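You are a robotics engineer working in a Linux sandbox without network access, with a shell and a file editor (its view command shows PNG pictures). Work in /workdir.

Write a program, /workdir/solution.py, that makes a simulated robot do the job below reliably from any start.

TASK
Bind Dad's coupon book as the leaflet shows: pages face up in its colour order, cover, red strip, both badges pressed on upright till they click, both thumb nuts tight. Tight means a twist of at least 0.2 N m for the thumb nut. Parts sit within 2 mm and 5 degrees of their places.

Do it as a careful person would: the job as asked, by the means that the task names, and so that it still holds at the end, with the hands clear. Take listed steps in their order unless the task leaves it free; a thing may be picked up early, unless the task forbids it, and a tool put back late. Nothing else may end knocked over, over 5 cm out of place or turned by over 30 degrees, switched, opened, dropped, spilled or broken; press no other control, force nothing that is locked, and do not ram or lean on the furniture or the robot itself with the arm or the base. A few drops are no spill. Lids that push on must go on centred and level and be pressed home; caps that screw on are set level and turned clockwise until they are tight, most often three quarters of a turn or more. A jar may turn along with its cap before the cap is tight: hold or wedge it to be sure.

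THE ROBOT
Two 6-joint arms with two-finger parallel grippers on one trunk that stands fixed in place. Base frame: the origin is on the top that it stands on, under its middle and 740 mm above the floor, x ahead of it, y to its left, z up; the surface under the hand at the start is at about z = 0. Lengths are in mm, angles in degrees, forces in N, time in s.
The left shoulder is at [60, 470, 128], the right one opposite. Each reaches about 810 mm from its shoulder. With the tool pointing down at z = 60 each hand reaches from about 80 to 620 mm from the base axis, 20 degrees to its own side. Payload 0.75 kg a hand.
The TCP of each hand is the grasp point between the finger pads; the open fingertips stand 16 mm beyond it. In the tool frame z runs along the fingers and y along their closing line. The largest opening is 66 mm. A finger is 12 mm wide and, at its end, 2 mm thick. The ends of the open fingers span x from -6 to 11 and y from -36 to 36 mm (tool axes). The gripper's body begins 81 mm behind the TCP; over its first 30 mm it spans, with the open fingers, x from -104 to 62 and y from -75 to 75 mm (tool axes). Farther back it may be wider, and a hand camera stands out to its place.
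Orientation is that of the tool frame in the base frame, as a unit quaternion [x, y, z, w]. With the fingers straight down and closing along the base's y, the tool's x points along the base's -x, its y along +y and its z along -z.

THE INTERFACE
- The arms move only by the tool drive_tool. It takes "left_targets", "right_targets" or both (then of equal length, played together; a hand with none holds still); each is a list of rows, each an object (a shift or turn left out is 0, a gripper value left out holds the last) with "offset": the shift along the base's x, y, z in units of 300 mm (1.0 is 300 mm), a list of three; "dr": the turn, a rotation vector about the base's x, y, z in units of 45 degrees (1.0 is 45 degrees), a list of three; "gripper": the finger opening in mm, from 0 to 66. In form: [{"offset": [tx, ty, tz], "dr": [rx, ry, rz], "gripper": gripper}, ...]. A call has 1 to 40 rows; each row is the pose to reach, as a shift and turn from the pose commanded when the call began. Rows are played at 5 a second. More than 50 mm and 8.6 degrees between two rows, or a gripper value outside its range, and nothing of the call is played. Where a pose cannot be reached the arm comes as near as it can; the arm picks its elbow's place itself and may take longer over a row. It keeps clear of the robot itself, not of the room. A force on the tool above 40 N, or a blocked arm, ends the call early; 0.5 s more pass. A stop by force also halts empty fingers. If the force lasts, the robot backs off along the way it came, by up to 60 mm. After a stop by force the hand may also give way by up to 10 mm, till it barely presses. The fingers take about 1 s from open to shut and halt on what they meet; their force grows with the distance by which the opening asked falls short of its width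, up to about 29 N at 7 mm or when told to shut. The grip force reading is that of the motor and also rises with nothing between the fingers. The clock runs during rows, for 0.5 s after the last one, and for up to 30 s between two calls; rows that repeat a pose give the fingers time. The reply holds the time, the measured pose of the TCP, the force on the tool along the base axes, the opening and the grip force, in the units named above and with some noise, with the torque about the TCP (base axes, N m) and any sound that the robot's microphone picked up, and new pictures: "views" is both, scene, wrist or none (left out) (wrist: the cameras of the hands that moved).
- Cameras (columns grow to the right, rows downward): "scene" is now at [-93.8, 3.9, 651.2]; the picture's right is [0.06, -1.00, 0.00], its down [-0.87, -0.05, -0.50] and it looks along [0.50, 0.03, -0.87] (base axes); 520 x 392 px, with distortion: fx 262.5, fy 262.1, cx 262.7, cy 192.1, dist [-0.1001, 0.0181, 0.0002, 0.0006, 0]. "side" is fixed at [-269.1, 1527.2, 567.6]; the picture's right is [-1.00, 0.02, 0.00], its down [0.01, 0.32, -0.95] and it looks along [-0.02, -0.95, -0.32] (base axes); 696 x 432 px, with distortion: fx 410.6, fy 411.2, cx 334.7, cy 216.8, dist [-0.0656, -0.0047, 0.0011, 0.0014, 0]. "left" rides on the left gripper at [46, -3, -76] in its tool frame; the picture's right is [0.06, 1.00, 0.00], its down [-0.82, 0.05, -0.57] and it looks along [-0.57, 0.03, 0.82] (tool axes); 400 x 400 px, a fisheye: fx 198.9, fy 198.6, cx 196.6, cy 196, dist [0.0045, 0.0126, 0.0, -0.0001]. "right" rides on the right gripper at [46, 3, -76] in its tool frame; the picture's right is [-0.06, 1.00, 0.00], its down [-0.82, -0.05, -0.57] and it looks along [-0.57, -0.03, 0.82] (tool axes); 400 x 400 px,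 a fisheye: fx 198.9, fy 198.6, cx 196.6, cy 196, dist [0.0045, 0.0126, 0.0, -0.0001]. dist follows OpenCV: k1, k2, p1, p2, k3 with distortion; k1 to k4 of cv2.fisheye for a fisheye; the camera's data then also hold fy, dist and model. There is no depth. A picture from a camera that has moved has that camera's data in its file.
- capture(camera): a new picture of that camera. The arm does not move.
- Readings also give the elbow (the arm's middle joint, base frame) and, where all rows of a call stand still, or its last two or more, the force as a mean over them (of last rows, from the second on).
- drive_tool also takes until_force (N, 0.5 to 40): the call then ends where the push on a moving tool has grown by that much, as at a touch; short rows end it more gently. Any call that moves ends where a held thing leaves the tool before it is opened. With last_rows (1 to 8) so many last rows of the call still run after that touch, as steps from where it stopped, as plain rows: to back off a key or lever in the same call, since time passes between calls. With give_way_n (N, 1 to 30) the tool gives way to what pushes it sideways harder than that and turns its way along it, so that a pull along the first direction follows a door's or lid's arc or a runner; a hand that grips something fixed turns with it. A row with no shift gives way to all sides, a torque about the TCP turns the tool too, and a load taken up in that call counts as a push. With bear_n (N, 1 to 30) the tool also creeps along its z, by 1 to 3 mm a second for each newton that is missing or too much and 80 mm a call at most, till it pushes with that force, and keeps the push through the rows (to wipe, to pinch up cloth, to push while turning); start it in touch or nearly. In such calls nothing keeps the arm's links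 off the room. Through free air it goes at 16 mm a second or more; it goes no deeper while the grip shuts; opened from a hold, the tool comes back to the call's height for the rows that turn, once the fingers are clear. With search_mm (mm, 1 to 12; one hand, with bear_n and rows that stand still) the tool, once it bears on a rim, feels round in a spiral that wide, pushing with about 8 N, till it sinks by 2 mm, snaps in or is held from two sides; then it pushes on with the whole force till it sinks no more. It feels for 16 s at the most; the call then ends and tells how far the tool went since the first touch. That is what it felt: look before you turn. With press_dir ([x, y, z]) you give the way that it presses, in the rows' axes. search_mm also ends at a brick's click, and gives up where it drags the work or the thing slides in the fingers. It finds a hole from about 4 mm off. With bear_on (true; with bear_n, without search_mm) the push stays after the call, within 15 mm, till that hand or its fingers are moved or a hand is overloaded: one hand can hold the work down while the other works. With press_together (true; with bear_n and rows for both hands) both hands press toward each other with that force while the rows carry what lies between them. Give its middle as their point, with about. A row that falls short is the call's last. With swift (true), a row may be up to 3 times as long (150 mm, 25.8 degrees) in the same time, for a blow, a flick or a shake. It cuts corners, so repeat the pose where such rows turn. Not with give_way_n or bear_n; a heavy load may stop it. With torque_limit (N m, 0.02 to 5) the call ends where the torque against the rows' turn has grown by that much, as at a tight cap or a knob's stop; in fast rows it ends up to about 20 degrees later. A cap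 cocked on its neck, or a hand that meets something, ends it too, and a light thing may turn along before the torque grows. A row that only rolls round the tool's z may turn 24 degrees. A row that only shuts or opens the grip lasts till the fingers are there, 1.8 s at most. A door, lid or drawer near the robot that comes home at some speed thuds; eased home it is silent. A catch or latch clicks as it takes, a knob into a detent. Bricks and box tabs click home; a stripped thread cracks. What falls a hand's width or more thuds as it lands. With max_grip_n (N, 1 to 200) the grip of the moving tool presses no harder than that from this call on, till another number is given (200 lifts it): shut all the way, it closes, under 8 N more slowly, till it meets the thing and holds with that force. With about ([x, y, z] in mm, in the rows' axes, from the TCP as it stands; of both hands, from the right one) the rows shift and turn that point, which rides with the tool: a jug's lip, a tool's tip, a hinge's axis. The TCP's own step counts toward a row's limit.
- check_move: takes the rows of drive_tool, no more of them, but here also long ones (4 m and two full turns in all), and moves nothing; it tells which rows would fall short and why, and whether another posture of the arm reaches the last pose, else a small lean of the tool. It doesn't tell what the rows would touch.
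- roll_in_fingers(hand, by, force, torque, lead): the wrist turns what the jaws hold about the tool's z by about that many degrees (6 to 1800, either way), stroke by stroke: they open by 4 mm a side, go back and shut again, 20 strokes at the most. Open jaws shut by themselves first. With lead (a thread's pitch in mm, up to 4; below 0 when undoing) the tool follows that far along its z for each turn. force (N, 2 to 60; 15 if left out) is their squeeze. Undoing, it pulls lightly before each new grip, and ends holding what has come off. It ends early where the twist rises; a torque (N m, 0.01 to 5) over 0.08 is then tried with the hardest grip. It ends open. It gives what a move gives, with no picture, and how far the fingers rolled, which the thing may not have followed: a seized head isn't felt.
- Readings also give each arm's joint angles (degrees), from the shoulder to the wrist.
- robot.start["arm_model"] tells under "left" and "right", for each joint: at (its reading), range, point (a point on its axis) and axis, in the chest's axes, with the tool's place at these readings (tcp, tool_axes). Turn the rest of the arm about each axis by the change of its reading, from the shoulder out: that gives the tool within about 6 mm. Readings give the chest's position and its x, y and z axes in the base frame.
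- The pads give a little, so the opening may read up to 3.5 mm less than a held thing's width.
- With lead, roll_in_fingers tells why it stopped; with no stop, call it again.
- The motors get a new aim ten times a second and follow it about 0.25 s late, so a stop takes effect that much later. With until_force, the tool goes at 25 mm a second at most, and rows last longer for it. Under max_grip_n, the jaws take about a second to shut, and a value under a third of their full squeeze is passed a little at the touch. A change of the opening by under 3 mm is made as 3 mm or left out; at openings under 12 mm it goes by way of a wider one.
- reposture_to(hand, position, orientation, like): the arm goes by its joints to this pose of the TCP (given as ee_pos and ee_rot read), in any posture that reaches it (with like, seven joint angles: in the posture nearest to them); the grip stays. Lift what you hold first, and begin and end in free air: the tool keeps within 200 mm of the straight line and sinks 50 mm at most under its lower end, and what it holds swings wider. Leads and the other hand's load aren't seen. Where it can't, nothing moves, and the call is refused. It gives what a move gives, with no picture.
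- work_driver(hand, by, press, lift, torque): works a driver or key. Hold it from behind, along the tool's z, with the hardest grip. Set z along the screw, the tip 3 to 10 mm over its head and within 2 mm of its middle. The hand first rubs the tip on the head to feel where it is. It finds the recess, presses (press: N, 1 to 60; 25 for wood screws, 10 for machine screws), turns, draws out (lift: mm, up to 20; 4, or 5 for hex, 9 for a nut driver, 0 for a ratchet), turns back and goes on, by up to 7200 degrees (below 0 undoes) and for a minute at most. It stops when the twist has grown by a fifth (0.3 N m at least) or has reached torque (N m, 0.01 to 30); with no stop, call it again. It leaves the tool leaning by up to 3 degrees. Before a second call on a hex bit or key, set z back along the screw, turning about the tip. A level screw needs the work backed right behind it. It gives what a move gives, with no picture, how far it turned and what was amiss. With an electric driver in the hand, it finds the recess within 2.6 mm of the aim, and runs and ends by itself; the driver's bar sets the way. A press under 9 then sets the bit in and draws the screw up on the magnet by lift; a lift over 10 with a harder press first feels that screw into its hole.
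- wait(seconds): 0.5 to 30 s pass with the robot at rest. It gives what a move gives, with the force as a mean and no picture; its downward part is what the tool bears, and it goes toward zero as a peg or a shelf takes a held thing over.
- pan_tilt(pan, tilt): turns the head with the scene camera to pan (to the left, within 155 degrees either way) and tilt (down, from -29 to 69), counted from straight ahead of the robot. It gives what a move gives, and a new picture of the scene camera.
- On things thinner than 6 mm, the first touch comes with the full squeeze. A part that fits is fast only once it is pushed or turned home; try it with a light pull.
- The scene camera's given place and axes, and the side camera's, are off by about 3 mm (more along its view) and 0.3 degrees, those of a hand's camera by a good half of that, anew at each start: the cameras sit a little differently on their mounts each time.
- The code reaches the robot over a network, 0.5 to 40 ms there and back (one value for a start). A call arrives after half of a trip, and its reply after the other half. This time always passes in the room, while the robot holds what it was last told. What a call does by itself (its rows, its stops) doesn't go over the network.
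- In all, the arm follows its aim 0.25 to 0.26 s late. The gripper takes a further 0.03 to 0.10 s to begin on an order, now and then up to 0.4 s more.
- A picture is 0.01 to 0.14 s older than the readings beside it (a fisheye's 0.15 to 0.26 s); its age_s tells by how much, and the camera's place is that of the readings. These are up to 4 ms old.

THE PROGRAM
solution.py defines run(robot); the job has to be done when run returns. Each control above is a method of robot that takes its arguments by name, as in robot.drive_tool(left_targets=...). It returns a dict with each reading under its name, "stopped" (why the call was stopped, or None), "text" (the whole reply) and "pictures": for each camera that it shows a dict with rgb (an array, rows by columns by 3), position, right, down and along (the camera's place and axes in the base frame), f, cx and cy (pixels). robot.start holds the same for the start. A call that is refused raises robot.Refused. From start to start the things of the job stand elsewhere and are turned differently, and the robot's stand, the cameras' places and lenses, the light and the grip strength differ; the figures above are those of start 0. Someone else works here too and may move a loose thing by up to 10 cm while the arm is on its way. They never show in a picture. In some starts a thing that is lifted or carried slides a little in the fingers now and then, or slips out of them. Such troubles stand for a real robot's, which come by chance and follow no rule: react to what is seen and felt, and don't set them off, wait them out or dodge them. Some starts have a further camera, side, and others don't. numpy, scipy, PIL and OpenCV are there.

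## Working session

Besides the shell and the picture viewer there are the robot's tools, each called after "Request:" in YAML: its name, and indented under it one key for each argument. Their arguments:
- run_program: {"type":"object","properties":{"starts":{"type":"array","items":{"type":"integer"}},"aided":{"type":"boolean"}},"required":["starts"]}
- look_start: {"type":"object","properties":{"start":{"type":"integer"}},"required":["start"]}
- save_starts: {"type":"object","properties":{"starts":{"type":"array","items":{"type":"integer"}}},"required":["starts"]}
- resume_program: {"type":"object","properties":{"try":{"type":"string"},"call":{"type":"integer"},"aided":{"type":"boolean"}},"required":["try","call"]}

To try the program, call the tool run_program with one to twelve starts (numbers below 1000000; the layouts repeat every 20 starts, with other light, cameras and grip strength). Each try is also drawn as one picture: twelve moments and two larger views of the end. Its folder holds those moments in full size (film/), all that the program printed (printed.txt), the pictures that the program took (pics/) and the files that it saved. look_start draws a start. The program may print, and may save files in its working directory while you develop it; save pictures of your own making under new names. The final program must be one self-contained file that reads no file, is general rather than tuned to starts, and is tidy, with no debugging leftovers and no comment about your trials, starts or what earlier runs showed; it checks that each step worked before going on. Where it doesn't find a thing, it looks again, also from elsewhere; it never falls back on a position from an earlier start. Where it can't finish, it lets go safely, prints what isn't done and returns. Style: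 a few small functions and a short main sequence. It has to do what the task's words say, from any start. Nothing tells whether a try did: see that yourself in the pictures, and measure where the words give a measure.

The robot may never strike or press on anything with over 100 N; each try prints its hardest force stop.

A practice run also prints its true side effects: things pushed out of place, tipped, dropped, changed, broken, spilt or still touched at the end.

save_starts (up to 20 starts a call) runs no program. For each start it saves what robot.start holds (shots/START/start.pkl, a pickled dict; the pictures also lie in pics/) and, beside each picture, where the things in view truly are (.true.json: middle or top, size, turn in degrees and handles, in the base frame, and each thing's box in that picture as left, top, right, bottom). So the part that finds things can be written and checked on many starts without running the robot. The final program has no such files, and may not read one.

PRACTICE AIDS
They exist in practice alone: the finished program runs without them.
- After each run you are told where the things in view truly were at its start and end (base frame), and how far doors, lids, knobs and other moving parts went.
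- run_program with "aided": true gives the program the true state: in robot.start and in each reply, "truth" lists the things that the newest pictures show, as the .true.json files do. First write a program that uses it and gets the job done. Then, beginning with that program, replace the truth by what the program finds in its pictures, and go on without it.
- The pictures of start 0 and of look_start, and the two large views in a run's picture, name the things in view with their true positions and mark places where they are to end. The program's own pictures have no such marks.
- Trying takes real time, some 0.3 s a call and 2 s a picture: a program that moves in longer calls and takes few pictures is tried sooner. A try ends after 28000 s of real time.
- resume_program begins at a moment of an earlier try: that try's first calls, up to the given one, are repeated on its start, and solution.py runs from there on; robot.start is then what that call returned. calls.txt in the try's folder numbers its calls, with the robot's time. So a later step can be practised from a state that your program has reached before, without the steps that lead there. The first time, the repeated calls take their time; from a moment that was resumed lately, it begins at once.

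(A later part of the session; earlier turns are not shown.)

Request:
run_program:
  starts: [41,43,45,46,47,48,50,51,52,53,55,58]
  aided: true

```text
start 41: the program ran to its end; ended at 2107 s after 1113 calls; force stops 0; side effects: none; picture: runs/030_start41/film.png
truly, at the start (base frame, mm): book back board middle [250.0, -65.0, 23.0], turned -1.0 degrees; coupon page middle [336.0, 332.0, 20.0], turned -91.0 degrees; coupon page middle [369.0, 193.0, 20.0], turned -1.0 degrees; coupon page middle [433.0, -323.0, 20.0], turned -89.0 degrees; coupon page middle [246.0, 333.0, 20.0], turned -91.0 degrees; coupon page middle [253.0, -327.0, 20.0], turned -89.0 degrees; coupon page middle [425.0, 331.0, 20.0], turned -91.0 degrees; book front board middle [342.0, -319.0, 22.0], turned -89.0 degrees; spine strip middle [340.0, -212.0, 21.0], turned 1.0 degrees; star badge middle [233.0, 195.0, 11.0], turned -91.0 degrees; thumb nut middle [216.0, -192.0, 13.0], turned -51.0 degrees; heart badge middle [439.0, -159.0, 11.0], turned -89.0 degrees; thumb nut middle [334.0, -161.0, 13.0], turned -89.0 degrees; page tray middle [335.0, 288.0, 9.0], turned -91.0 degrees; cover tray middle [341.0, -274.0, 9.0], turned -89.0 degrees; coupon book leaflet middle [622.0, 20.0, 133.0], turned -89.0 degrees
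truly, at the end (base frame, mm): book back board middle [225.0, -12.0, 23.0], turned -180.0 degrees; coupon page middle [226.0, -12.0, 9.0], turned 179.0 degrees; coupon page middle [226.0, -12.0, 12.0], turned 179.0 degrees; coupon page middle [226.0, -12.0, 15.0], turned 180.0 degrees; coupon page middle [226.0, -12.0, 18.0], turned -180.0 degrees; coupon page middle [226.0, -13.0, 21.0], turned -180.0 degrees; coupon page middle [226.0, -12.0, 24.0], turned -180.0 degrees; book front board middle [231.0, -12.0, 30.0], turned 179.0 degrees; spine strip middle [232.0, -31.0, 31.0], turned 0.0 degrees; star badge middle [286.0, -1.0, 34.0], turned 176.0 degrees; thumb nut middle [276.0, -32.0, 41.0], turned -82.0 degrees; heart badge middle [178.0, 1.0, 34.0], turned 180.0 degrees; thumb nut middle [186.0, -32.0, 41.0], turned -128.0 degrees; page tray middle [335.0, 288.0, 9.0], turned -91.0 degrees; cover tray middle [341.0, -274.0, 9.0], turned -89.0 degrees; red t-shirt middle [629.0, 410.0, 35.0], its own corners (two of the hem, then the upper outer ends) [[548.0, 415.0, 2.0], [624.0, 433.0, 1.0], [645.0, 312.0, 1.0], [568.0, 483.0, 3.0]], the middle of its top edge [721.0, 357.0, 2.0], 17% lying open
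first thumb nut: stopped in row 3 (right hand): the held thing left the tool; the commanded pose is now the me
second thumb nut: stopped in row 6 (right hand): the held thing left the tool; the commanded pose is now the m
The book is bound.

start 43: the program ran to its end; ended at 2254 s after 1199 calls; force stops 0; side effects: none; picture: runs/030_start43/film.png
truly, at the start (base frame, mm): book back board middle [239.0, 31.0, 23.0], turned -15.0 degrees; coupon page middle [342.0, 377.0, 20.0], turned -93.0 degrees; coupon page middle [372.0, 236.0, 20.0], turned -3.0 degrees; coupon page middle [437.0, -319.0, 20.0], turned -89.0 degrees; coupon page middle [253.0, 381.0, 20.0], turned -93.0 degrees; coupon page middle [257.0, -323.0, 20.0], turned -89.0 degrees; coupon page middle [432.0, 372.0, 20.0], turned -93.0 degrees; book front board middle [347.0, -315.0, 22.0], turned -89.0 degrees; spine strip middle [345.0, -208.0, 21.0], turned 1.0 degrees; star badge middle [236.0, 243.0, 11.0], turned -93.0 degrees; thumb nut middle [188.0, -311.0, 7.0], turned -114.0 degrees; heart badge middle [444.0, -155.0, 11.0], turned -89.0 degrees; thumb nut middle [339.0, -157.0, 13.0], turned -89.0 degrees; page tray middle [340.0, 333.0, 9.0], turned -93.0 degrees; cover tray middle [346.0, -270.0, 9.0], turned -89.0 degrees; coupon book leaflet middle [620.0, 4.0, 133.0], turned -87.0 degrees
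truly, at the end (base frame, mm): book back board middle [230.0, -3.0, 23.0], turned -178.0 degrees; coupon page middle [230.0, -3.0, 10.0], turned -178.0 degrees; coupon page middle [229.0, -4.0, 12.0], turned -178.0 degrees; coupon page middle [230.0, -3.0, 15.0], turned -178.0 degrees; coupon page middle [230.0, -2.0, 18.0], turned -178.0 degrees; coupon page middle [230.0, -3.0, 21.0], turned -177.0 degrees; coupon page middle [230.0, -3.0, 24.0], turned -177.0 degrees; book front board middle [236.0, -3.0, 30.0], turned -177.0 degrees; spine strip middle [237.0, -23.0, 31.0], turned 3.0 degrees; star badge middle [289.0, 12.0, 34.0], turned -178.0 degrees; thumb nut middle [282.0, -21.0, 41.0], turned -121.0 degrees; heart badge middle [181.0, 6.0, 34.0], turned -177.0 degrees; thumb nut middle [192.0, -24.0, 41.0], turned -75.0 degrees; page tray middle [340.0, 333.0, 9.0], turned -93.0 degrees; cover tray middle [346.0, -270.0, 9.0], turned -89.0 degrees; red t-shirt middle [629.0, 410.0, 35.0], its own corners (two of the hem, then the upper outer ends) [[548.0, 415.0, 2.0], [624.0, 433.0, 1.0], [645.0, 312.0, 1.0], [568.0, 483.0, 3.0]], the middle of its top edge [721.0, 357.0, 2.0], 17% lying open
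green page: stopped in row 16 (left hand): the held thing left the tool; the commanded pose is now the measure
white page: stopped in row 7 (left hand): the held thing left the tool; the commanded pose is now the measured
second thumb nut: stopped in row 4 (right hand): the held thing left the tool; the commanded pose is now the m
The book is bound.

start 45: the program ran to its end; ended at 2102 s after 1114 calls; force stops 0; side effects: none; picture: runs/030_start45/film.png
truly, at the start (base frame, mm): book back board middle [269.0, -111.0, 23.0], turned 163.0 degrees; coupon page middle [350.0, 271.0, 20.0], turned -87.0 degrees; coupon page middle [392.0, 134.0, 20.0], turned 3.0 degrees; coupon page middle [448.0, -431.0, 20.0], turned -90.0 degrees; coupon page middle [260.0, 268.0, 20.0], turned -87.0 degrees; coupon page middle [268.0, -432.0, 20.0], turned -90.0 degrees; coupon page middle [440.0, 275.0, 20.0], turned -87.0 degrees; book front board middle [358.0, -425.0, 22.0], turned -90.0 degrees; spine strip middle [357.0, -318.0, 21.0], turned 0.0 degrees; star badge middle [256.0, 128.0, 11.0], turned -87.0 degrees; thumb nut middle [242.0, -272.0, 13.0], turned -115.0 degrees; heart badge middle [457.0, -267.0, 11.0], turned -90.0 degrees; thumb nut middle [352.0, -268.0, 13.0], turned -90.0 degrees; page tray middle [352.0, 228.0, 9.0], turned -87.0 degrees; cover tray middle [358.0, -380.0, 9.0], turned -90.0 degrees; coupon book leaflet middle [620.0, -68.0, 133.0], turned -89.0 degrees
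truly, at the end (base frame, mm): book back board middle [234.0, -37.0, 23.0], turned 177.0 degrees; coupon page middle [234.0, -37.0, 9.0], turned 177.0 degrees; coupon page middle [234.0, -37.0, 12.0], turned 177.0 degrees; coupon page middle [234.0, -37.0, 15.0], turned 177.0 degrees; coupon page middle [234.0, -37.0, 18.0], turned 177.0 degrees; coupon page middle [233.0, -38.0, 21.0], turned 177.0 degrees; coupon page middle [234.0, -37.0, 24.0], turned 178.0 degrees; book front board middle [240.0, -37.0, 30.0], turned 178.0 degrees; spine strip middle [239.0, -57.0, 31.0], turned -3.0 degrees; star badge middle [295.0, -27.0, 34.0], turned 179.0 degrees; thumb nut middle [284.0, -59.0, 41.0], turned -166.0 degrees; heart badge middle [187.0, -23.0, 34.0], turned 177.0 degrees; thumb nut middle [194.0, -55.0, 41.0], turned -131.0 degrees; cover tray middle [358.0, -381.0, 9.0], turned -90.0 degrees; page tray middle [352.0, 228.0, 9.0], turned -87.0 degrees; napkin middle [642.0, -423.0, 22.0], its own corners [[614.0, -323.0, 1.0], [655.0, -447.0, 1.0], [661.0, -528.0, 1.0], [585.0, -359.0, 1.0]], 24% lying open
star badge: the book has moved
heart badge: the fingers missed the heart badge
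The book is bound.

start 46: the program ran to its end; ended at 2102 s after 1101 calls; force stops 0; side effects: none; picture: runs/030_start46/film.png
truly, at the start (base frame, mm): book back board middle [280.0, 50.0, 23.0], turned 152.0 degrees; coupon page middle [340.0, 348.0, 20.0], turned -88.0 degrees; coupon page middle [380.0, 210.0, 20.0], turned 2.0 degrees; coupon page middle [445.0, -331.0, 20.0], turned -90.0 degrees; coupon page middle [250.0, 346.0, 20.0], turned -88.0 degrees; coupon page middle [265.0, -331.0, 20.0], turned -90.0 degrees; coupon page middle [430.0, 351.0, 20.0], turned -88.0 degrees; book front board middle [355.0, -325.0, 22.0], turned -90.0 degrees; spine strip middle [355.0, -218.0, 21.0], turned 0.0 degrees; star badge middle [244.0, 206.0, 11.0], turned -88.0 degrees; thumb nut middle [232.0, -166.0, 13.0], turned -41.0 degrees; heart badge middle [455.0, -167.0, 11.0], turned -90.0 degrees; thumb nut middle [350.0, -167.0, 13.0], turned -90.0 degrees; cover tray middle [355.0, -280.0, 9.0], turned -90.0 degrees; page tray middle [341.0, 304.0, 9.0], turned -88.0 degrees; coupon book leaflet middle [623.0, 54.0, 133.0], turned -89.0 degrees
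truly, at the end (base frame, mm): book back board middle [231.0, -23.0, 23.0], turned -163.0 degrees; coupon page middle [231.0, -23.0, 10.0], turned -163.0 degrees; coupon page middle [230.0, -23.0, 12.0], turned -163.0 degrees; coupon page middle [231.0, -23.0, 15.0], turned -163.0 degrees; coupon page middle [232.0, -22.0, 18.0], turned -163.0 degrees; coupon page middle [232.0, -22.0, 21.0], turned -163.0 degrees; coupon page middle [230.0, -23.0, 24.0], turned -162.0 degrees; book front board middle [236.0, -21.0, 30.0], turned -162.0 degrees; spine strip middle [243.0, -39.0, 31.0], turned 17.0 degrees; star badge middle [283.0, 7.0, 34.0], turned -162.0 degrees; thumb nut middle [286.0, -27.0, 41.0], turned -174.0 degrees; heart badge middle [181.0, -27.0, 34.0], turned -160.0 degrees; thumb nut middle [200.0, -54.0, 41.0], turned -119.0 degrees; page tray middle [341.0, 305.0, 9.0], turned -88.0 degrees; cover tray middle [355.0, -280.0, 9.0], turned -90.0 degrees; red t-shirt middle [629.0, 410.0, 35.0], its own corners (two of the hem, then the upper outer ends) [[548.0, 415.0, 2.0], [624.0, 433.0, 1.0], [645.0, 312.0, 1.0], [568.0, 483.0, 3.0]], the middle of its top edge [721.0, 357.0, 2.0], 17% lying open
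first thumb nut: stopped in row 1 (right hand): the held thing left the tool; the commanded pose is now the me
The book is bound.

start 47: the program ran to its end; ended at 2029 s after 1065 calls; force stops 0; side effects: none; picture: runs/030_start47/film.png
truly, at the start (base frame, mm): book back board middle [305.0, -111.0, 23.0], turned 139.0 degrees; coupon page middle [341.0, 257.0, 20.0], turned -100.0 degrees; coupon page middle [352.0, 114.0, 20.0], turned -10.0 degrees; coupon page middle [440.0, -435.0, 20.0], turned -91.0 degrees; coupon page middle [253.0, 273.0, 20.0], turned -100.0 degrees; coupon page middle [260.0, -432.0, 20.0], turned -91.0 degrees; coupon page middle [430.0, 241.0, 20.0], turned -100.0 degrees; book front board middle [350.0, -428.0, 22.0], turned -91.0 degrees; spine strip middle [351.0, -321.0, 21.0], turned -1.0 degrees; star badge middle [218.0, 138.0, 11.0], turned -100.0 degrees; thumb nut middle [292.0, -281.0, 13.0], turned -173.0 degrees; heart badge middle [452.0, -271.0, 11.0], turned -91.0 degrees; thumb nut middle [347.0, -269.0, 13.0], turned -91.0 degrees; cover tray middle [351.0, -383.0, 9.0], turned -91.0 degrees; page tray middle [333.0, 214.0, 9.0], turned -100.0 degrees; coupon book leaflet middle [619.0, -105.0, 133.0], turned -89.0 degrees
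truly, at the end (base frame, mm): book back board middle [236.0, -30.0, 23.0], turned 179.0 degrees; coupon page middle [236.0, -29.0, 10.0], turned 179.0 degrees; coupon page middle [236.0, -30.0, 12.0], turned 179.0 degrees; coupon page middle [236.0, -29.0, 15.0], turned 179.0 degrees; coupon page middle [236.0, -29.0, 18.0], turned 179.0 degrees; coupon page middle [237.0, -30.0, 21.0], turned 180.0 degrees; coupon page middle [236.0, -30.0, 24.0], turned 179.0 degrees; book front board middle [243.0, -30.0, 30.0], turned 180.0 degrees; spine strip middle [242.0, -49.0, 31.0], turned 0.0 degrees; star badge middle [297.0, -18.0, 34.0], turned 178.0 degrees; thumb nut middle [197.0, -49.0, 41.0], turned 169.0 degrees; heart badge middle [189.0, -18.0, 34.0], turned 177.0 degrees; thumb nut middle [287.0, -50.0, 41.0], turned -121.0 degrees; cover tray middle [351.0, -382.0, 9.0], turned -91.0 degrees; page tray middle [333.0, 214.0, 9.0], turned -100.0 degrees; napkin middle [642.0, -424.0, 22.0], its own corners [[614.0, -323.0, 1.0], [655.0, -447.0, 1.0], [661.0, -528.0, 1.0], [585.0, -359.0, 1.0]], 24% lying open
truly, parts that move: blue gift mailer right front ear turns from 90 (shut) to 0 (open) degrees: -0 at the start, -0 to -0 on the way, -0 at the end; blue gift mailer left front ear turns from 90 (shut) to 0 (open) degrees: -0 at the start, -0 to -0 on the way, -0 at the end; blue gift mailer front wall turns from 90 (shut) to 0 (open) degrees: 0 at the start, 0 to 0 on the way, 0 at the end; blue gift mailer right inner wall turns from 90 (shut) to 0 (open) degrees: 0 at the start, 0 to 0 on the way, 0 at the end
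The book is bound.

start 48: the program ran to its end; ended at 2002 s after 1060 calls; force stops 0; side effects: none; picture: runs/030_start48/film.png
truly, at the start (base frame, mm): book back board middle [377.0, 4.0, 23.0], turned -47.0 degrees; coupon page middle [334.0, 357.0, 20.0], turned -97.0 degrees; coupon page middle [354.0, 215.0, 20.0], turned -7.0 degrees; coupon page middle [445.0, -331.0, 20.0], turned -90.0 degrees; coupon page middle [245.0, 368.0, 20.0], turned -97.0 degrees; coupon page middle [265.0, -331.0, 20.0], turned -90.0 degrees; coupon page middle [424.0, 347.0, 20.0], turned -97.0 degrees; book front board middle [355.0, -325.0, 22.0], turned -90.0 degrees; spine strip middle [355.0, -218.0, 21.0], turned 0.0 degrees; star badge middle [219.0, 231.0, 11.0], turned -97.0 degrees; thumb nut middle [296.0, -165.0, 13.0], turned 30.0 degrees; heart badge middle [455.0, -167.0, 11.0], turned -90.0 degrees; thumb nut middle [350.0, -167.0, 13.0], turned -90.0 degrees; page tray middle [329.0, 313.0, 9.0], turned -97.0 degrees; cover tray middle [355.0, -280.0, 9.0], turned -90.0 degrees; coupon book leaflet middle [615.0, 20.0, 133.0], turned -90.0 degrees
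truly, at the end (base frame, mm): book back board middle [233.0, -12.0, 23.0], turned 176.0 degrees; coupon page middle [233.0, -12.0, 9.0], turned 176.0 degrees; coupon page middle [233.0, -12.0, 12.0], turned 176.0 degrees; coupon page middle [233.0, -13.0, 15.0], turned 176.0 degrees; coupon page middle [233.0, -13.0, 18.0], turned 176.0 degrees; coupon page middle [233.0, -13.0, 21.0], turned 176.0 degrees; coupon page middle [233.0, -13.0, 24.0], turned 177.0 degrees; book front board middle [239.0, -13.0, 30.0], turned 176.0 degrees; spine strip middle [238.0, -33.0, 31.0], turned -4.0 degrees; star badge middle [294.0, -5.0, 34.0], turned 176.0 degrees; thumb nut middle [192.0, -29.0, 41.0], turned 6.0 degrees; heart badge middle [186.0, 2.0, 34.0], turned 176.0 degrees; thumb nut middle [282.0, -36.0, 41.0], turned -135.0 degrees; page tray middle [330.0, 316.0, 9.0], turned -97.0 degrees; cover tray middle [355.0, -280.0, 9.0], turned -90.0 degrees; red t-shirt middle [629.0, 410.0, 35.0], its own corners (two of the hem, then the upper outer ends) [[548.0, 415.0, 2.0], [624.0, 433.0, 1.0], [645.0, 312.0, 1.0], [568.0, 483.0, 3.0]], the middle of its top edge [721.0, 357.0, 2.0], 17% lying open
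The book is bound.

start 50: the program ran to its end; ended at 1997 s after 1070 calls; force stops 0; side effects: none; picture: runs/030_start50/film.png
truly, at the start (base frame, mm): book back board middle [363.0, 100.0, 23.0], turned 11.0 degrees; coupon page middle [340.0, 409.0, 20.0], turned -100.0 degrees; coupon page middle [352.0, 266.0, 20.0], turned -10.0 degrees; coupon page middle [445.0, -281.0, 20.0], turned -90.0 degrees; coupon page middle [251.0, 424.0, 20.0], turned -100.0 degrees; coupon page middle [265.0, -281.0, 20.0], turned -90.0 degrees; coupon page middle [429.0, 393.0, 20.0], turned -100.0 degrees; book front board middle [355.0, -275.0, 22.0], turned -90.0 degrees; spine strip middle [355.0, -168.0, 21.0], turned 0.0 degrees; star badge middle [218.0, 289.0, 11.0], turned -100.0 degrees; thumb nut middle [169.0, -253.0, 7.0], turned 175.0 degrees; heart badge middle [455.0, -117.0, 11.0], turned -90.0 degrees; thumb nut middle [350.0, -117.0, 13.0], turned -90.0 degrees; cover tray middle [355.0, -230.0, 9.0], turned -90.0 degrees; page tray middle [333.0, 365.0, 9.0], turned -100.0 degrees; coupon book leaflet middle [615.0, 70.0, 133.0], turned -90.0 degrees
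truly, at the end (base frame, mm): book back board middle [229.0, -6.0, 23.0], turned -175.0 degrees; coupon page middle [229.0, -7.0, 9.0], turned -175.0 degrees; coupon page middle [230.0, -6.0, 12.0], turned -175.0 degrees; coupon page middle [229.0, -7.0, 15.0], turned -175.0 degrees; coupon page middle [229.0, -6.0, 18.0], turned -175.0 degrees; coupon page middle [230.0, -6.0, 21.0], turned -175.0 degrees; coupon page middle [230.0, -6.0, 24.0], turned -175.0 degrees; book front board middle [236.0, -7.0, 30.0], turned -175.0 degrees; spine strip middle [237.0, -26.0, 31.0], turned 5.0 degrees; star badge middle [289.0, 10.0, 34.0], turned -175.0 degrees; thumb nut middle [282.0, -22.0, 41.0], turned 146.0 degrees; heart badge middle [181.0, 1.0, 34.0], turned -175.0 degrees; thumb nut middle [192.0, -29.0, 41.0], turned -129.0 degrees; page tray middle [333.0, 365.0, 9.0], turned -100.0 degrees; cover tray middle [355.0, -230.0, 9.0], turned -90.0 degrees; red t-shirt middle [629.0, 460.0, 35.0], its own corners (two of the hem, then the upper outer ends) [[548.0, 465.0, 2.0], [624.0, 483.0, 1.0], [645.0, 362.0, 1.0], [568.0, 533.0, 3.0]], the middle of its top edge [720.0, 407.0, 2.0], 17% lying open
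truly, parts that move: blue gift mailer front wall turns from 90 (shut) to 0 (open) degrees: 0 at the start, 0 to 0 on the way, 0 at the end; blue gift mailer left front ear turns from 90 (shut) to 0 (open) degrees: -0 at the start, -0 to -0 on the way, -0 at the end
first thumb nut: stopped in row 3 (right hand): the held thing left the tool; the commanded pose is now the me
The book is bound.

start 51: the program ran to its end; ended at 1917 s after 1025 calls; force stops 0; side effects: none; picture: runs/030_start51/film.png
truly, at the start (base frame, mm): book back board middle [297.0, -17.0, 23.0], turned -172.0 degrees; coupon page middle [340.0, 357.0, 20.0], turned -87.0 degrees; coupon page middle [384.0, 220.0, 20.0], turned 3.0 degrees; coupon page middle [445.0, -331.0, 20.0], turned -90.0 degrees; coupon page middle [250.0, 352.0, 20.0], turned -87.0 degrees; coupon page middle [265.0, -331.0, 20.0], turned -90.0 degrees; coupon page middle [430.0, 362.0, 20.0], turned -87.0 degrees; book front board middle [355.0, -325.0, 22.0], turned -90.0 degrees; spine strip middle [355.0, -218.0, 21.0], turned 0.0 degrees; star badge middle [248.0, 213.0, 11.0], turned -87.0 degrees; thumb nut middle [292.0, -167.0, 13.0], turned 168.0 degrees; heart badge middle [455.0, -167.0, 11.0], turned -90.0 degrees; thumb nut middle [350.0, -167.0, 13.0], turned -90.0 degrees; cover tray middle [355.0, -280.0, 9.0], turned -90.0 degrees; page tray middle [343.0, 313.0, 9.0], turned -87.0 degrees; coupon book leaflet middle [621.0, 4.0, 133.0], turned -89.0 degrees
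truly, at the end (base frame, mm): book back board middle [236.0, -6.0, 23.0], turned 176.0 degrees; coupon page middle [237.0, -6.0, 9.0], turned 175.0 degrees; coupon page middle [237.0, -6.0, 12.0], turned 175.0 degrees; coupon page middle [236.0, -7.0, 15.0], turned 176.0 degrees; coupon page middle [236.0, -7.0, 18.0], turned 176.0 degrees; coupon page middle [236.0, -7.0, 21.0], turned 176.0 degrees; coupon page middle [236.0, -7.0, 24.0], turned 176.0 degrees; book front board middle [242.0, -7.0, 30.0], turned 176.0 degrees; spine strip middle [241.0, -27.0, 31.0], turned -4.0 degrees; star badge middle [297.0, 1.0, 34.0], turned 176.0 degrees; thumb nut middle [195.0, -23.0, 41.0], turned 129.0 degrees; heart badge middle [189.0, 8.0, 34.0], turned 176.0 degrees; thumb nut middle [285.0, -30.0, 41.0], turned -133.0 degrees; page tray middle [343.0, 313.0, 9.0], turned -87.0 degrees; cover tray middle [355.0, -280.0, 9.0], turned -90.0 degrees; red t-shirt middle [629.0, 410.0, 35.0], its own corners (two of the hem, then the upper outer ends) [[548.0, 415.0, 2.0], [624.0, 433.0, 1.0], [645.0, 312.0, 1.0], [568.0, 483.0, 3.0]], the middle of its top edge [721.0, 357.0, 2.0], 17% lying open
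The book is bound.

start 52: the program ran to its end; ended at 2092 s after 1109 calls; force stops 0; side effects: none; picture: runs/030_start52/film.png
truly, at the start (base frame, mm): book back board middle [282.0, 6.0, 23.0], turned 163.0 degrees; coupon page middle [340.0, 351.0, 20.0], turned -91.0 degrees; coupon page middle [375.0, 212.0, 20.0], turned -1.0 degrees; coupon page middle [445.0, -331.0, 20.0], turned -90.0 degrees; coupon page middle [250.0, 352.0, 20.0], turned -91.0 degrees; coupon page middle [265.0, -331.0, 20.0], turned -90.0 degrees; coupon page middle [430.0, 351.0, 20.0], turned -91.0 degrees; book front board middle [355.0, -325.0, 22.0], turned -90.0 degrees; spine strip middle [355.0, -218.0, 21.0], turned 0.0 degrees; star badge middle [239.0, 213.0, 11.0], turned -91.0 degrees; thumb nut middle [294.0, -164.0, 13.0], turned 28.0 degrees; heart badge middle [455.0, -167.0, 11.0], turned -90.0 degrees; thumb nut middle [350.0, -167.0, 13.0], turned -90.0 degrees; cover tray middle [355.0, -280.0, 9.0], turned -90.0 degrees; page tray middle [339.0, 307.0, 9.0], turned -91.0 degrees; coupon book leaflet middle [618.0, 28.0, 133.0], turned -90.0 degrees
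truly, at the end (base frame, mm): book back board middle [226.0, -22.0, 23.0], turned 173.0 degrees; coupon page middle [226.0, -22.0, 9.0], turned 173.0 degrees; coupon page middle [226.0, -22.0, 12.0], turned 173.0 degrees; coupon page middle [226.0, -23.0, 15.0], turned 173.0 degrees; coupon page middle [226.0, -21.0, 18.0], turned 173.0 degrees; coupon page middle [226.0, -22.0, 21.0], turned 173.0 degrees; coupon page middle [225.0, -22.0, 24.0], turned 172.0 degrees; book front board middle [232.0, -23.0, 30.0], turned 173.0 degrees; spine strip middle [229.0, -42.0, 31.0], turned -7.0 degrees; star badge middle [287.0, -18.0, 34.0], turned 173.0 degrees; thumb nut middle [274.0, -48.0, 41.0], turned 7.0 degrees; heart badge middle [180.0, -5.0, 34.0], turned 174.0 degrees; thumb nut middle [184.0, -37.0, 41.0], turned -125.0 degrees; page tray middle [339.0, 307.0, 9.0], turned -91.0 degrees; cover tray middle [355.0, -280.0, 9.0], turned -90.0 degrees; red t-shirt middle [629.0, 410.0, 35.0], its own corners (two of the hem, then the upper outer ends) [[548.0, 415.0, 2.0], [624.0, 433.0, 1.0], [645.0, 312.0, 1.0], [568.0, 483.0, 3.0]], the middle of its top edge [721.0, 357.0, 2.0], 17% lying open
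truly, parts that move: blue gift mailer front wall turns from 90 (shut) to 0 (open) degrees: 0 at the start, 0 to 0 on the way, 0 at the end
star badge: the book has moved
The book is bound.

start 53: the program ran to its end; ended at 1964 s after 1052 calls; force stops 0; side effects: none; picture: runs/030_start53/film.png
truly, at the start (base frame, mm): book back board middle [322.0, -12.0, 23.0], turned -81.0 degrees; coupon page middle [340.0, 343.0, 20.0], turned -92.0 degrees; coupon page middle [372.0, 203.0, 20.0], turned -2.0 degrees; coupon page middle [437.0, -326.0, 20.0], turned -91.0 degrees; coupon page middle [250.0, 346.0, 20.0], turned -92.0 degrees; coupon page middle [257.0, -324.0, 20.0], turned -91.0 degrees; coupon page middle [430.0, 340.0, 20.0], turned -92.0 degrees; book front board middle [347.0, -319.0, 22.0], turned -91.0 degrees; spine strip middle [348.0, -212.0, 21.0], turned -1.0 degrees; star badge middle [236.0, 207.0, 11.0], turned -92.0 degrees; thumb nut middle [259.0, -161.0, 13.0], turned -91.0 degrees; heart badge middle [449.0, -163.0, 11.0], turned -91.0 degrees; thumb nut middle [344.0, -161.0, 13.0], turned -91.0 degrees; page tray middle [339.0, 299.0, 9.0], turned -92.0 degrees; cover tray middle [348.0, -274.0, 9.0], turned -91.0 degrees; coupon book leaflet middle [618.0, 35.0, 133.0], turned -90.0 degrees
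truly, at the end (base frame, mm): book back board middle [242.0, -24.0, 23.0], turned 178.0 degrees; coupon page middle [242.0, -24.0, 9.0], turned 178.0 degrees; coupon page middle [242.0, -24.0, 12.0], turned 178.0 degrees; coupon page middle [242.0, -25.0, 15.0], turned 178.0 degrees; coupon page middle [241.0, -24.0, 18.0], turned 178.0 degrees; coupon page middle [241.0, -25.0, 21.0], turned 178.0 degrees; coupon page middle [242.0, -24.0, 24.0], turned 179.0 degrees; book front board middle [248.0, -25.0, 30.0], turned 179.0 degrees; spine strip middle [247.0, -44.0, 31.0], turned 179.0 degrees; star badge middle [302.0, -14.0, 34.0], turned 179.0 degrees; thumb nut middle [292.0, -46.0, 41.0], turned -123.0 degrees; heart badge middle [194.0, -11.0, 34.0], turned 179.0 degrees; thumb nut middle [202.0, -43.0, 41.0], turned -134.0 degrees; page tray middle [339.0, 299.0, 9.0], turned -92.0 degrees; cover tray middle [348.0, -274.0, 9.0], turned -91.0 degrees; red t-shirt middle [629.0, 410.0, 35.0], its own corners (two of the hem, then the upper outer ends) [[548.0, 415.0, 2.0], [624.0, 433.0, 1.0], [645.0, 312.0, 1.0], [568.0, 483.0, 3.0]], the middle of its top edge [721.0, 357.0, 2.0], 17% lying open
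truly, parts that move: blue gift mailer front wall turns from 90 (shut) to 0 (open) degrees: 0 at the start, 0 to 0 on the way, 0 at the end
The book is bound.

start 55: the program ran to its end; ended at 2434 s after 1268 calls; force stops 0; side effects: none; picture: runs/030_start55/film.png
truly, at the start (base frame, mm): book back board middle [289.0, -46.0, 23.0], turned -78.0 degrees; coupon page middle [345.0, 269.0, 20.0], turned -88.0 degrees; coupon page middle [385.0, 131.0, 20.0], turned 2.0 degrees; coupon page middle [445.0, -431.0, 20.0], turned -90.0 degrees; coupon page middle [256.0, 267.0, 20.0], turned -88.0 degrees; coupon page middle [265.0, -431.0, 20.0], turned -90.0 degrees; coupon page middle [435.0, 272.0, 20.0], turned -88.0 degrees; book front board middle [355.0, -425.0, 22.0], turned -90.0 degrees; spine strip middle [355.0, -318.0, 21.0], turned 0.0 degrees; star badge middle [249.0, 127.0, 11.0], turned -88.0 degrees; thumb nut middle [165.0, -350.0, 7.0], turned -157.0 degrees; heart badge middle [455.0, -267.0, 11.0], turned -90.0 degrees; thumb nut middle [350.0, -267.0, 13.0], turned -90.0 degrees; page tray middle [347.0, 225.0, 9.0], turned -88.0 degrees; cover tray middle [355.0, -380.0, 9.0], turned -90.0 degrees; coupon book leaflet middle [615.0, -80.0, 133.0], turned -90.0 degrees
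truly, at the end (base frame, mm): book back board middle [252.0, -61.0, 23.0], turned 170.0 degrees; coupon page middle [252.0, -61.0, 9.0], turned 170.0 degrees; coupon page middle [252.0, -62.0, 12.0], turned 170.0 degrees; coupon page middle [252.0, -61.0, 15.0], turned 170.0 degrees; coupon page middle [251.0, -62.0, 18.0], turned 170.0 degrees; coupon page middle [251.0, -62.0, 21.0], turned 170.0 degrees; coupon page middle [253.0, -61.0, 24.0], turned 171.0 degrees; book front board middle [258.0, -63.0, 30.0], turned 171.0 degrees; spine strip middle [255.0, -82.0, 31.0], turned -9.0 degrees; star badge middle [314.0, -60.0, 34.0], turned 173.0 degrees; thumb nut middle [299.0, -90.0, 41.0], turned -153.0 degrees; heart badge middle [207.0, -42.0, 34.0], turned 172.0 degrees; thumb nut middle [210.0, -75.0, 41.0], turned -138.0 degrees; cover tray middle [355.0, -380.0, 9.0], turned -90.0 degrees; page tray middle [347.0, 225.0, 9.0], turned -88.0 degrees; napkin middle [642.0, -424.0, 22.0], its own corners [[614.0, -323.0, 1.0], [655.0, -447.0, 1.0], [661.0, -528.0, 1.0], [585.0, -359.0, 1.0]], 24% lying open
star badge: the book has moved
first thumb nut: the first thumb nut has moved
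first thumb nut: stopped in row 6 (right hand): the held thing left the tool; the commanded pose is now the me
The book is bound.

start 58: the program ran to its end; ended at 2040 s after 1073 calls; force stops 0; side effects: none; picture: runs/030_start58/film.png
truly, at the start (base frame, mm): book back board middle [389.0, 1.0, 23.0], turned -127.0 degrees; coupon page middle [351.0, 370.0, 20.0], turned -93.0 degrees; coupon page middle [379.0, 229.0, 20.0], turned -3.0 degrees; coupon page middle [445.0, -331.0, 20.0], turned -90.0 degrees; coupon page middle [261.0, 375.0, 20.0], turned -93.0 degrees; coupon page middle [265.0, -331.0, 20.0], turned -90.0 degrees; coupon page middle [440.0, 365.0, 20.0], turned -93.0 degrees; book front board middle [355.0, -325.0, 22.0], turned -90.0 degrees; spine strip middle [355.0, -218.0, 21.0], turned 0.0 degrees; star badge middle [243.0, 236.0, 11.0], turned -93.0 degrees; thumb nut middle [183.0, -186.0, 7.0], turned 38.0 degrees; heart badge middle [455.0, -167.0, 11.0], turned -90.0 degrees; thumb nut middle [350.0, -167.0, 13.0], turned -90.0 degrees; page tray middle [348.0, 326.0, 9.0], turned -93.0 degrees; cover tray middle [355.0, -280.0, 9.0], turned -90.0 degrees; coupon book leaflet middle [619.0, 77.0, 133.0], turned -88.0 degrees
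truly, at the end (base frame, mm): book back board middle [232.0, -13.0, 23.0], turned 177.0 degrees; coupon page middle [232.0, -12.0, 9.0], turned 177.0 degrees; coupon page middle [232.0, -13.0, 12.0], turned 177.0 degrees; coupon page middle [232.0, -13.0, 15.0], turned 177.0 degrees; coupon page middle [232.0, -13.0, 18.0], turned 177.0 degrees; coupon page middle [233.0, -13.0, 21.0], turned 178.0 degrees; coupon page middle [233.0, -13.0, 24.0], turned 177.0 degrees; book front board middle [239.0, -13.0, 30.0], turned 177.0 degrees; spine strip middle [238.0, -33.0, 31.0], turned -3.0 degrees; star badge middle [294.0, -4.0, 34.0], turned 175.0 degrees; thumb nut middle [282.0, -35.0, 41.0], turned 174.0 degrees; heart badge middle [186.0, 1.0, 34.0], turned 177.0 degrees; thumb nut middle [193.0, -31.0, 41.0], turned -135.0 degrees; page tray middle [348.0, 326.0, 9.0], turned -93.0 degrees; cover tray middle [355.0, -280.0, 9.0], turned -90.0 degrees; red t-shirt middle [629.0, 410.0, 35.0], its own corners (two of the hem, then the upper outer ends) [[548.0, 415.0, 2.0], [624.0, 433.0, 1.0], [645.0, 312.0, 1.0], [568.0, 483.0, 3.0]], the middle of its top edge [721.0, 357.0, 2.0], 17% lying open
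first thumb nut: stopped in row 4 (right hand): the held thing left the tool; the commanded pose is now the me
The book is bound.
```

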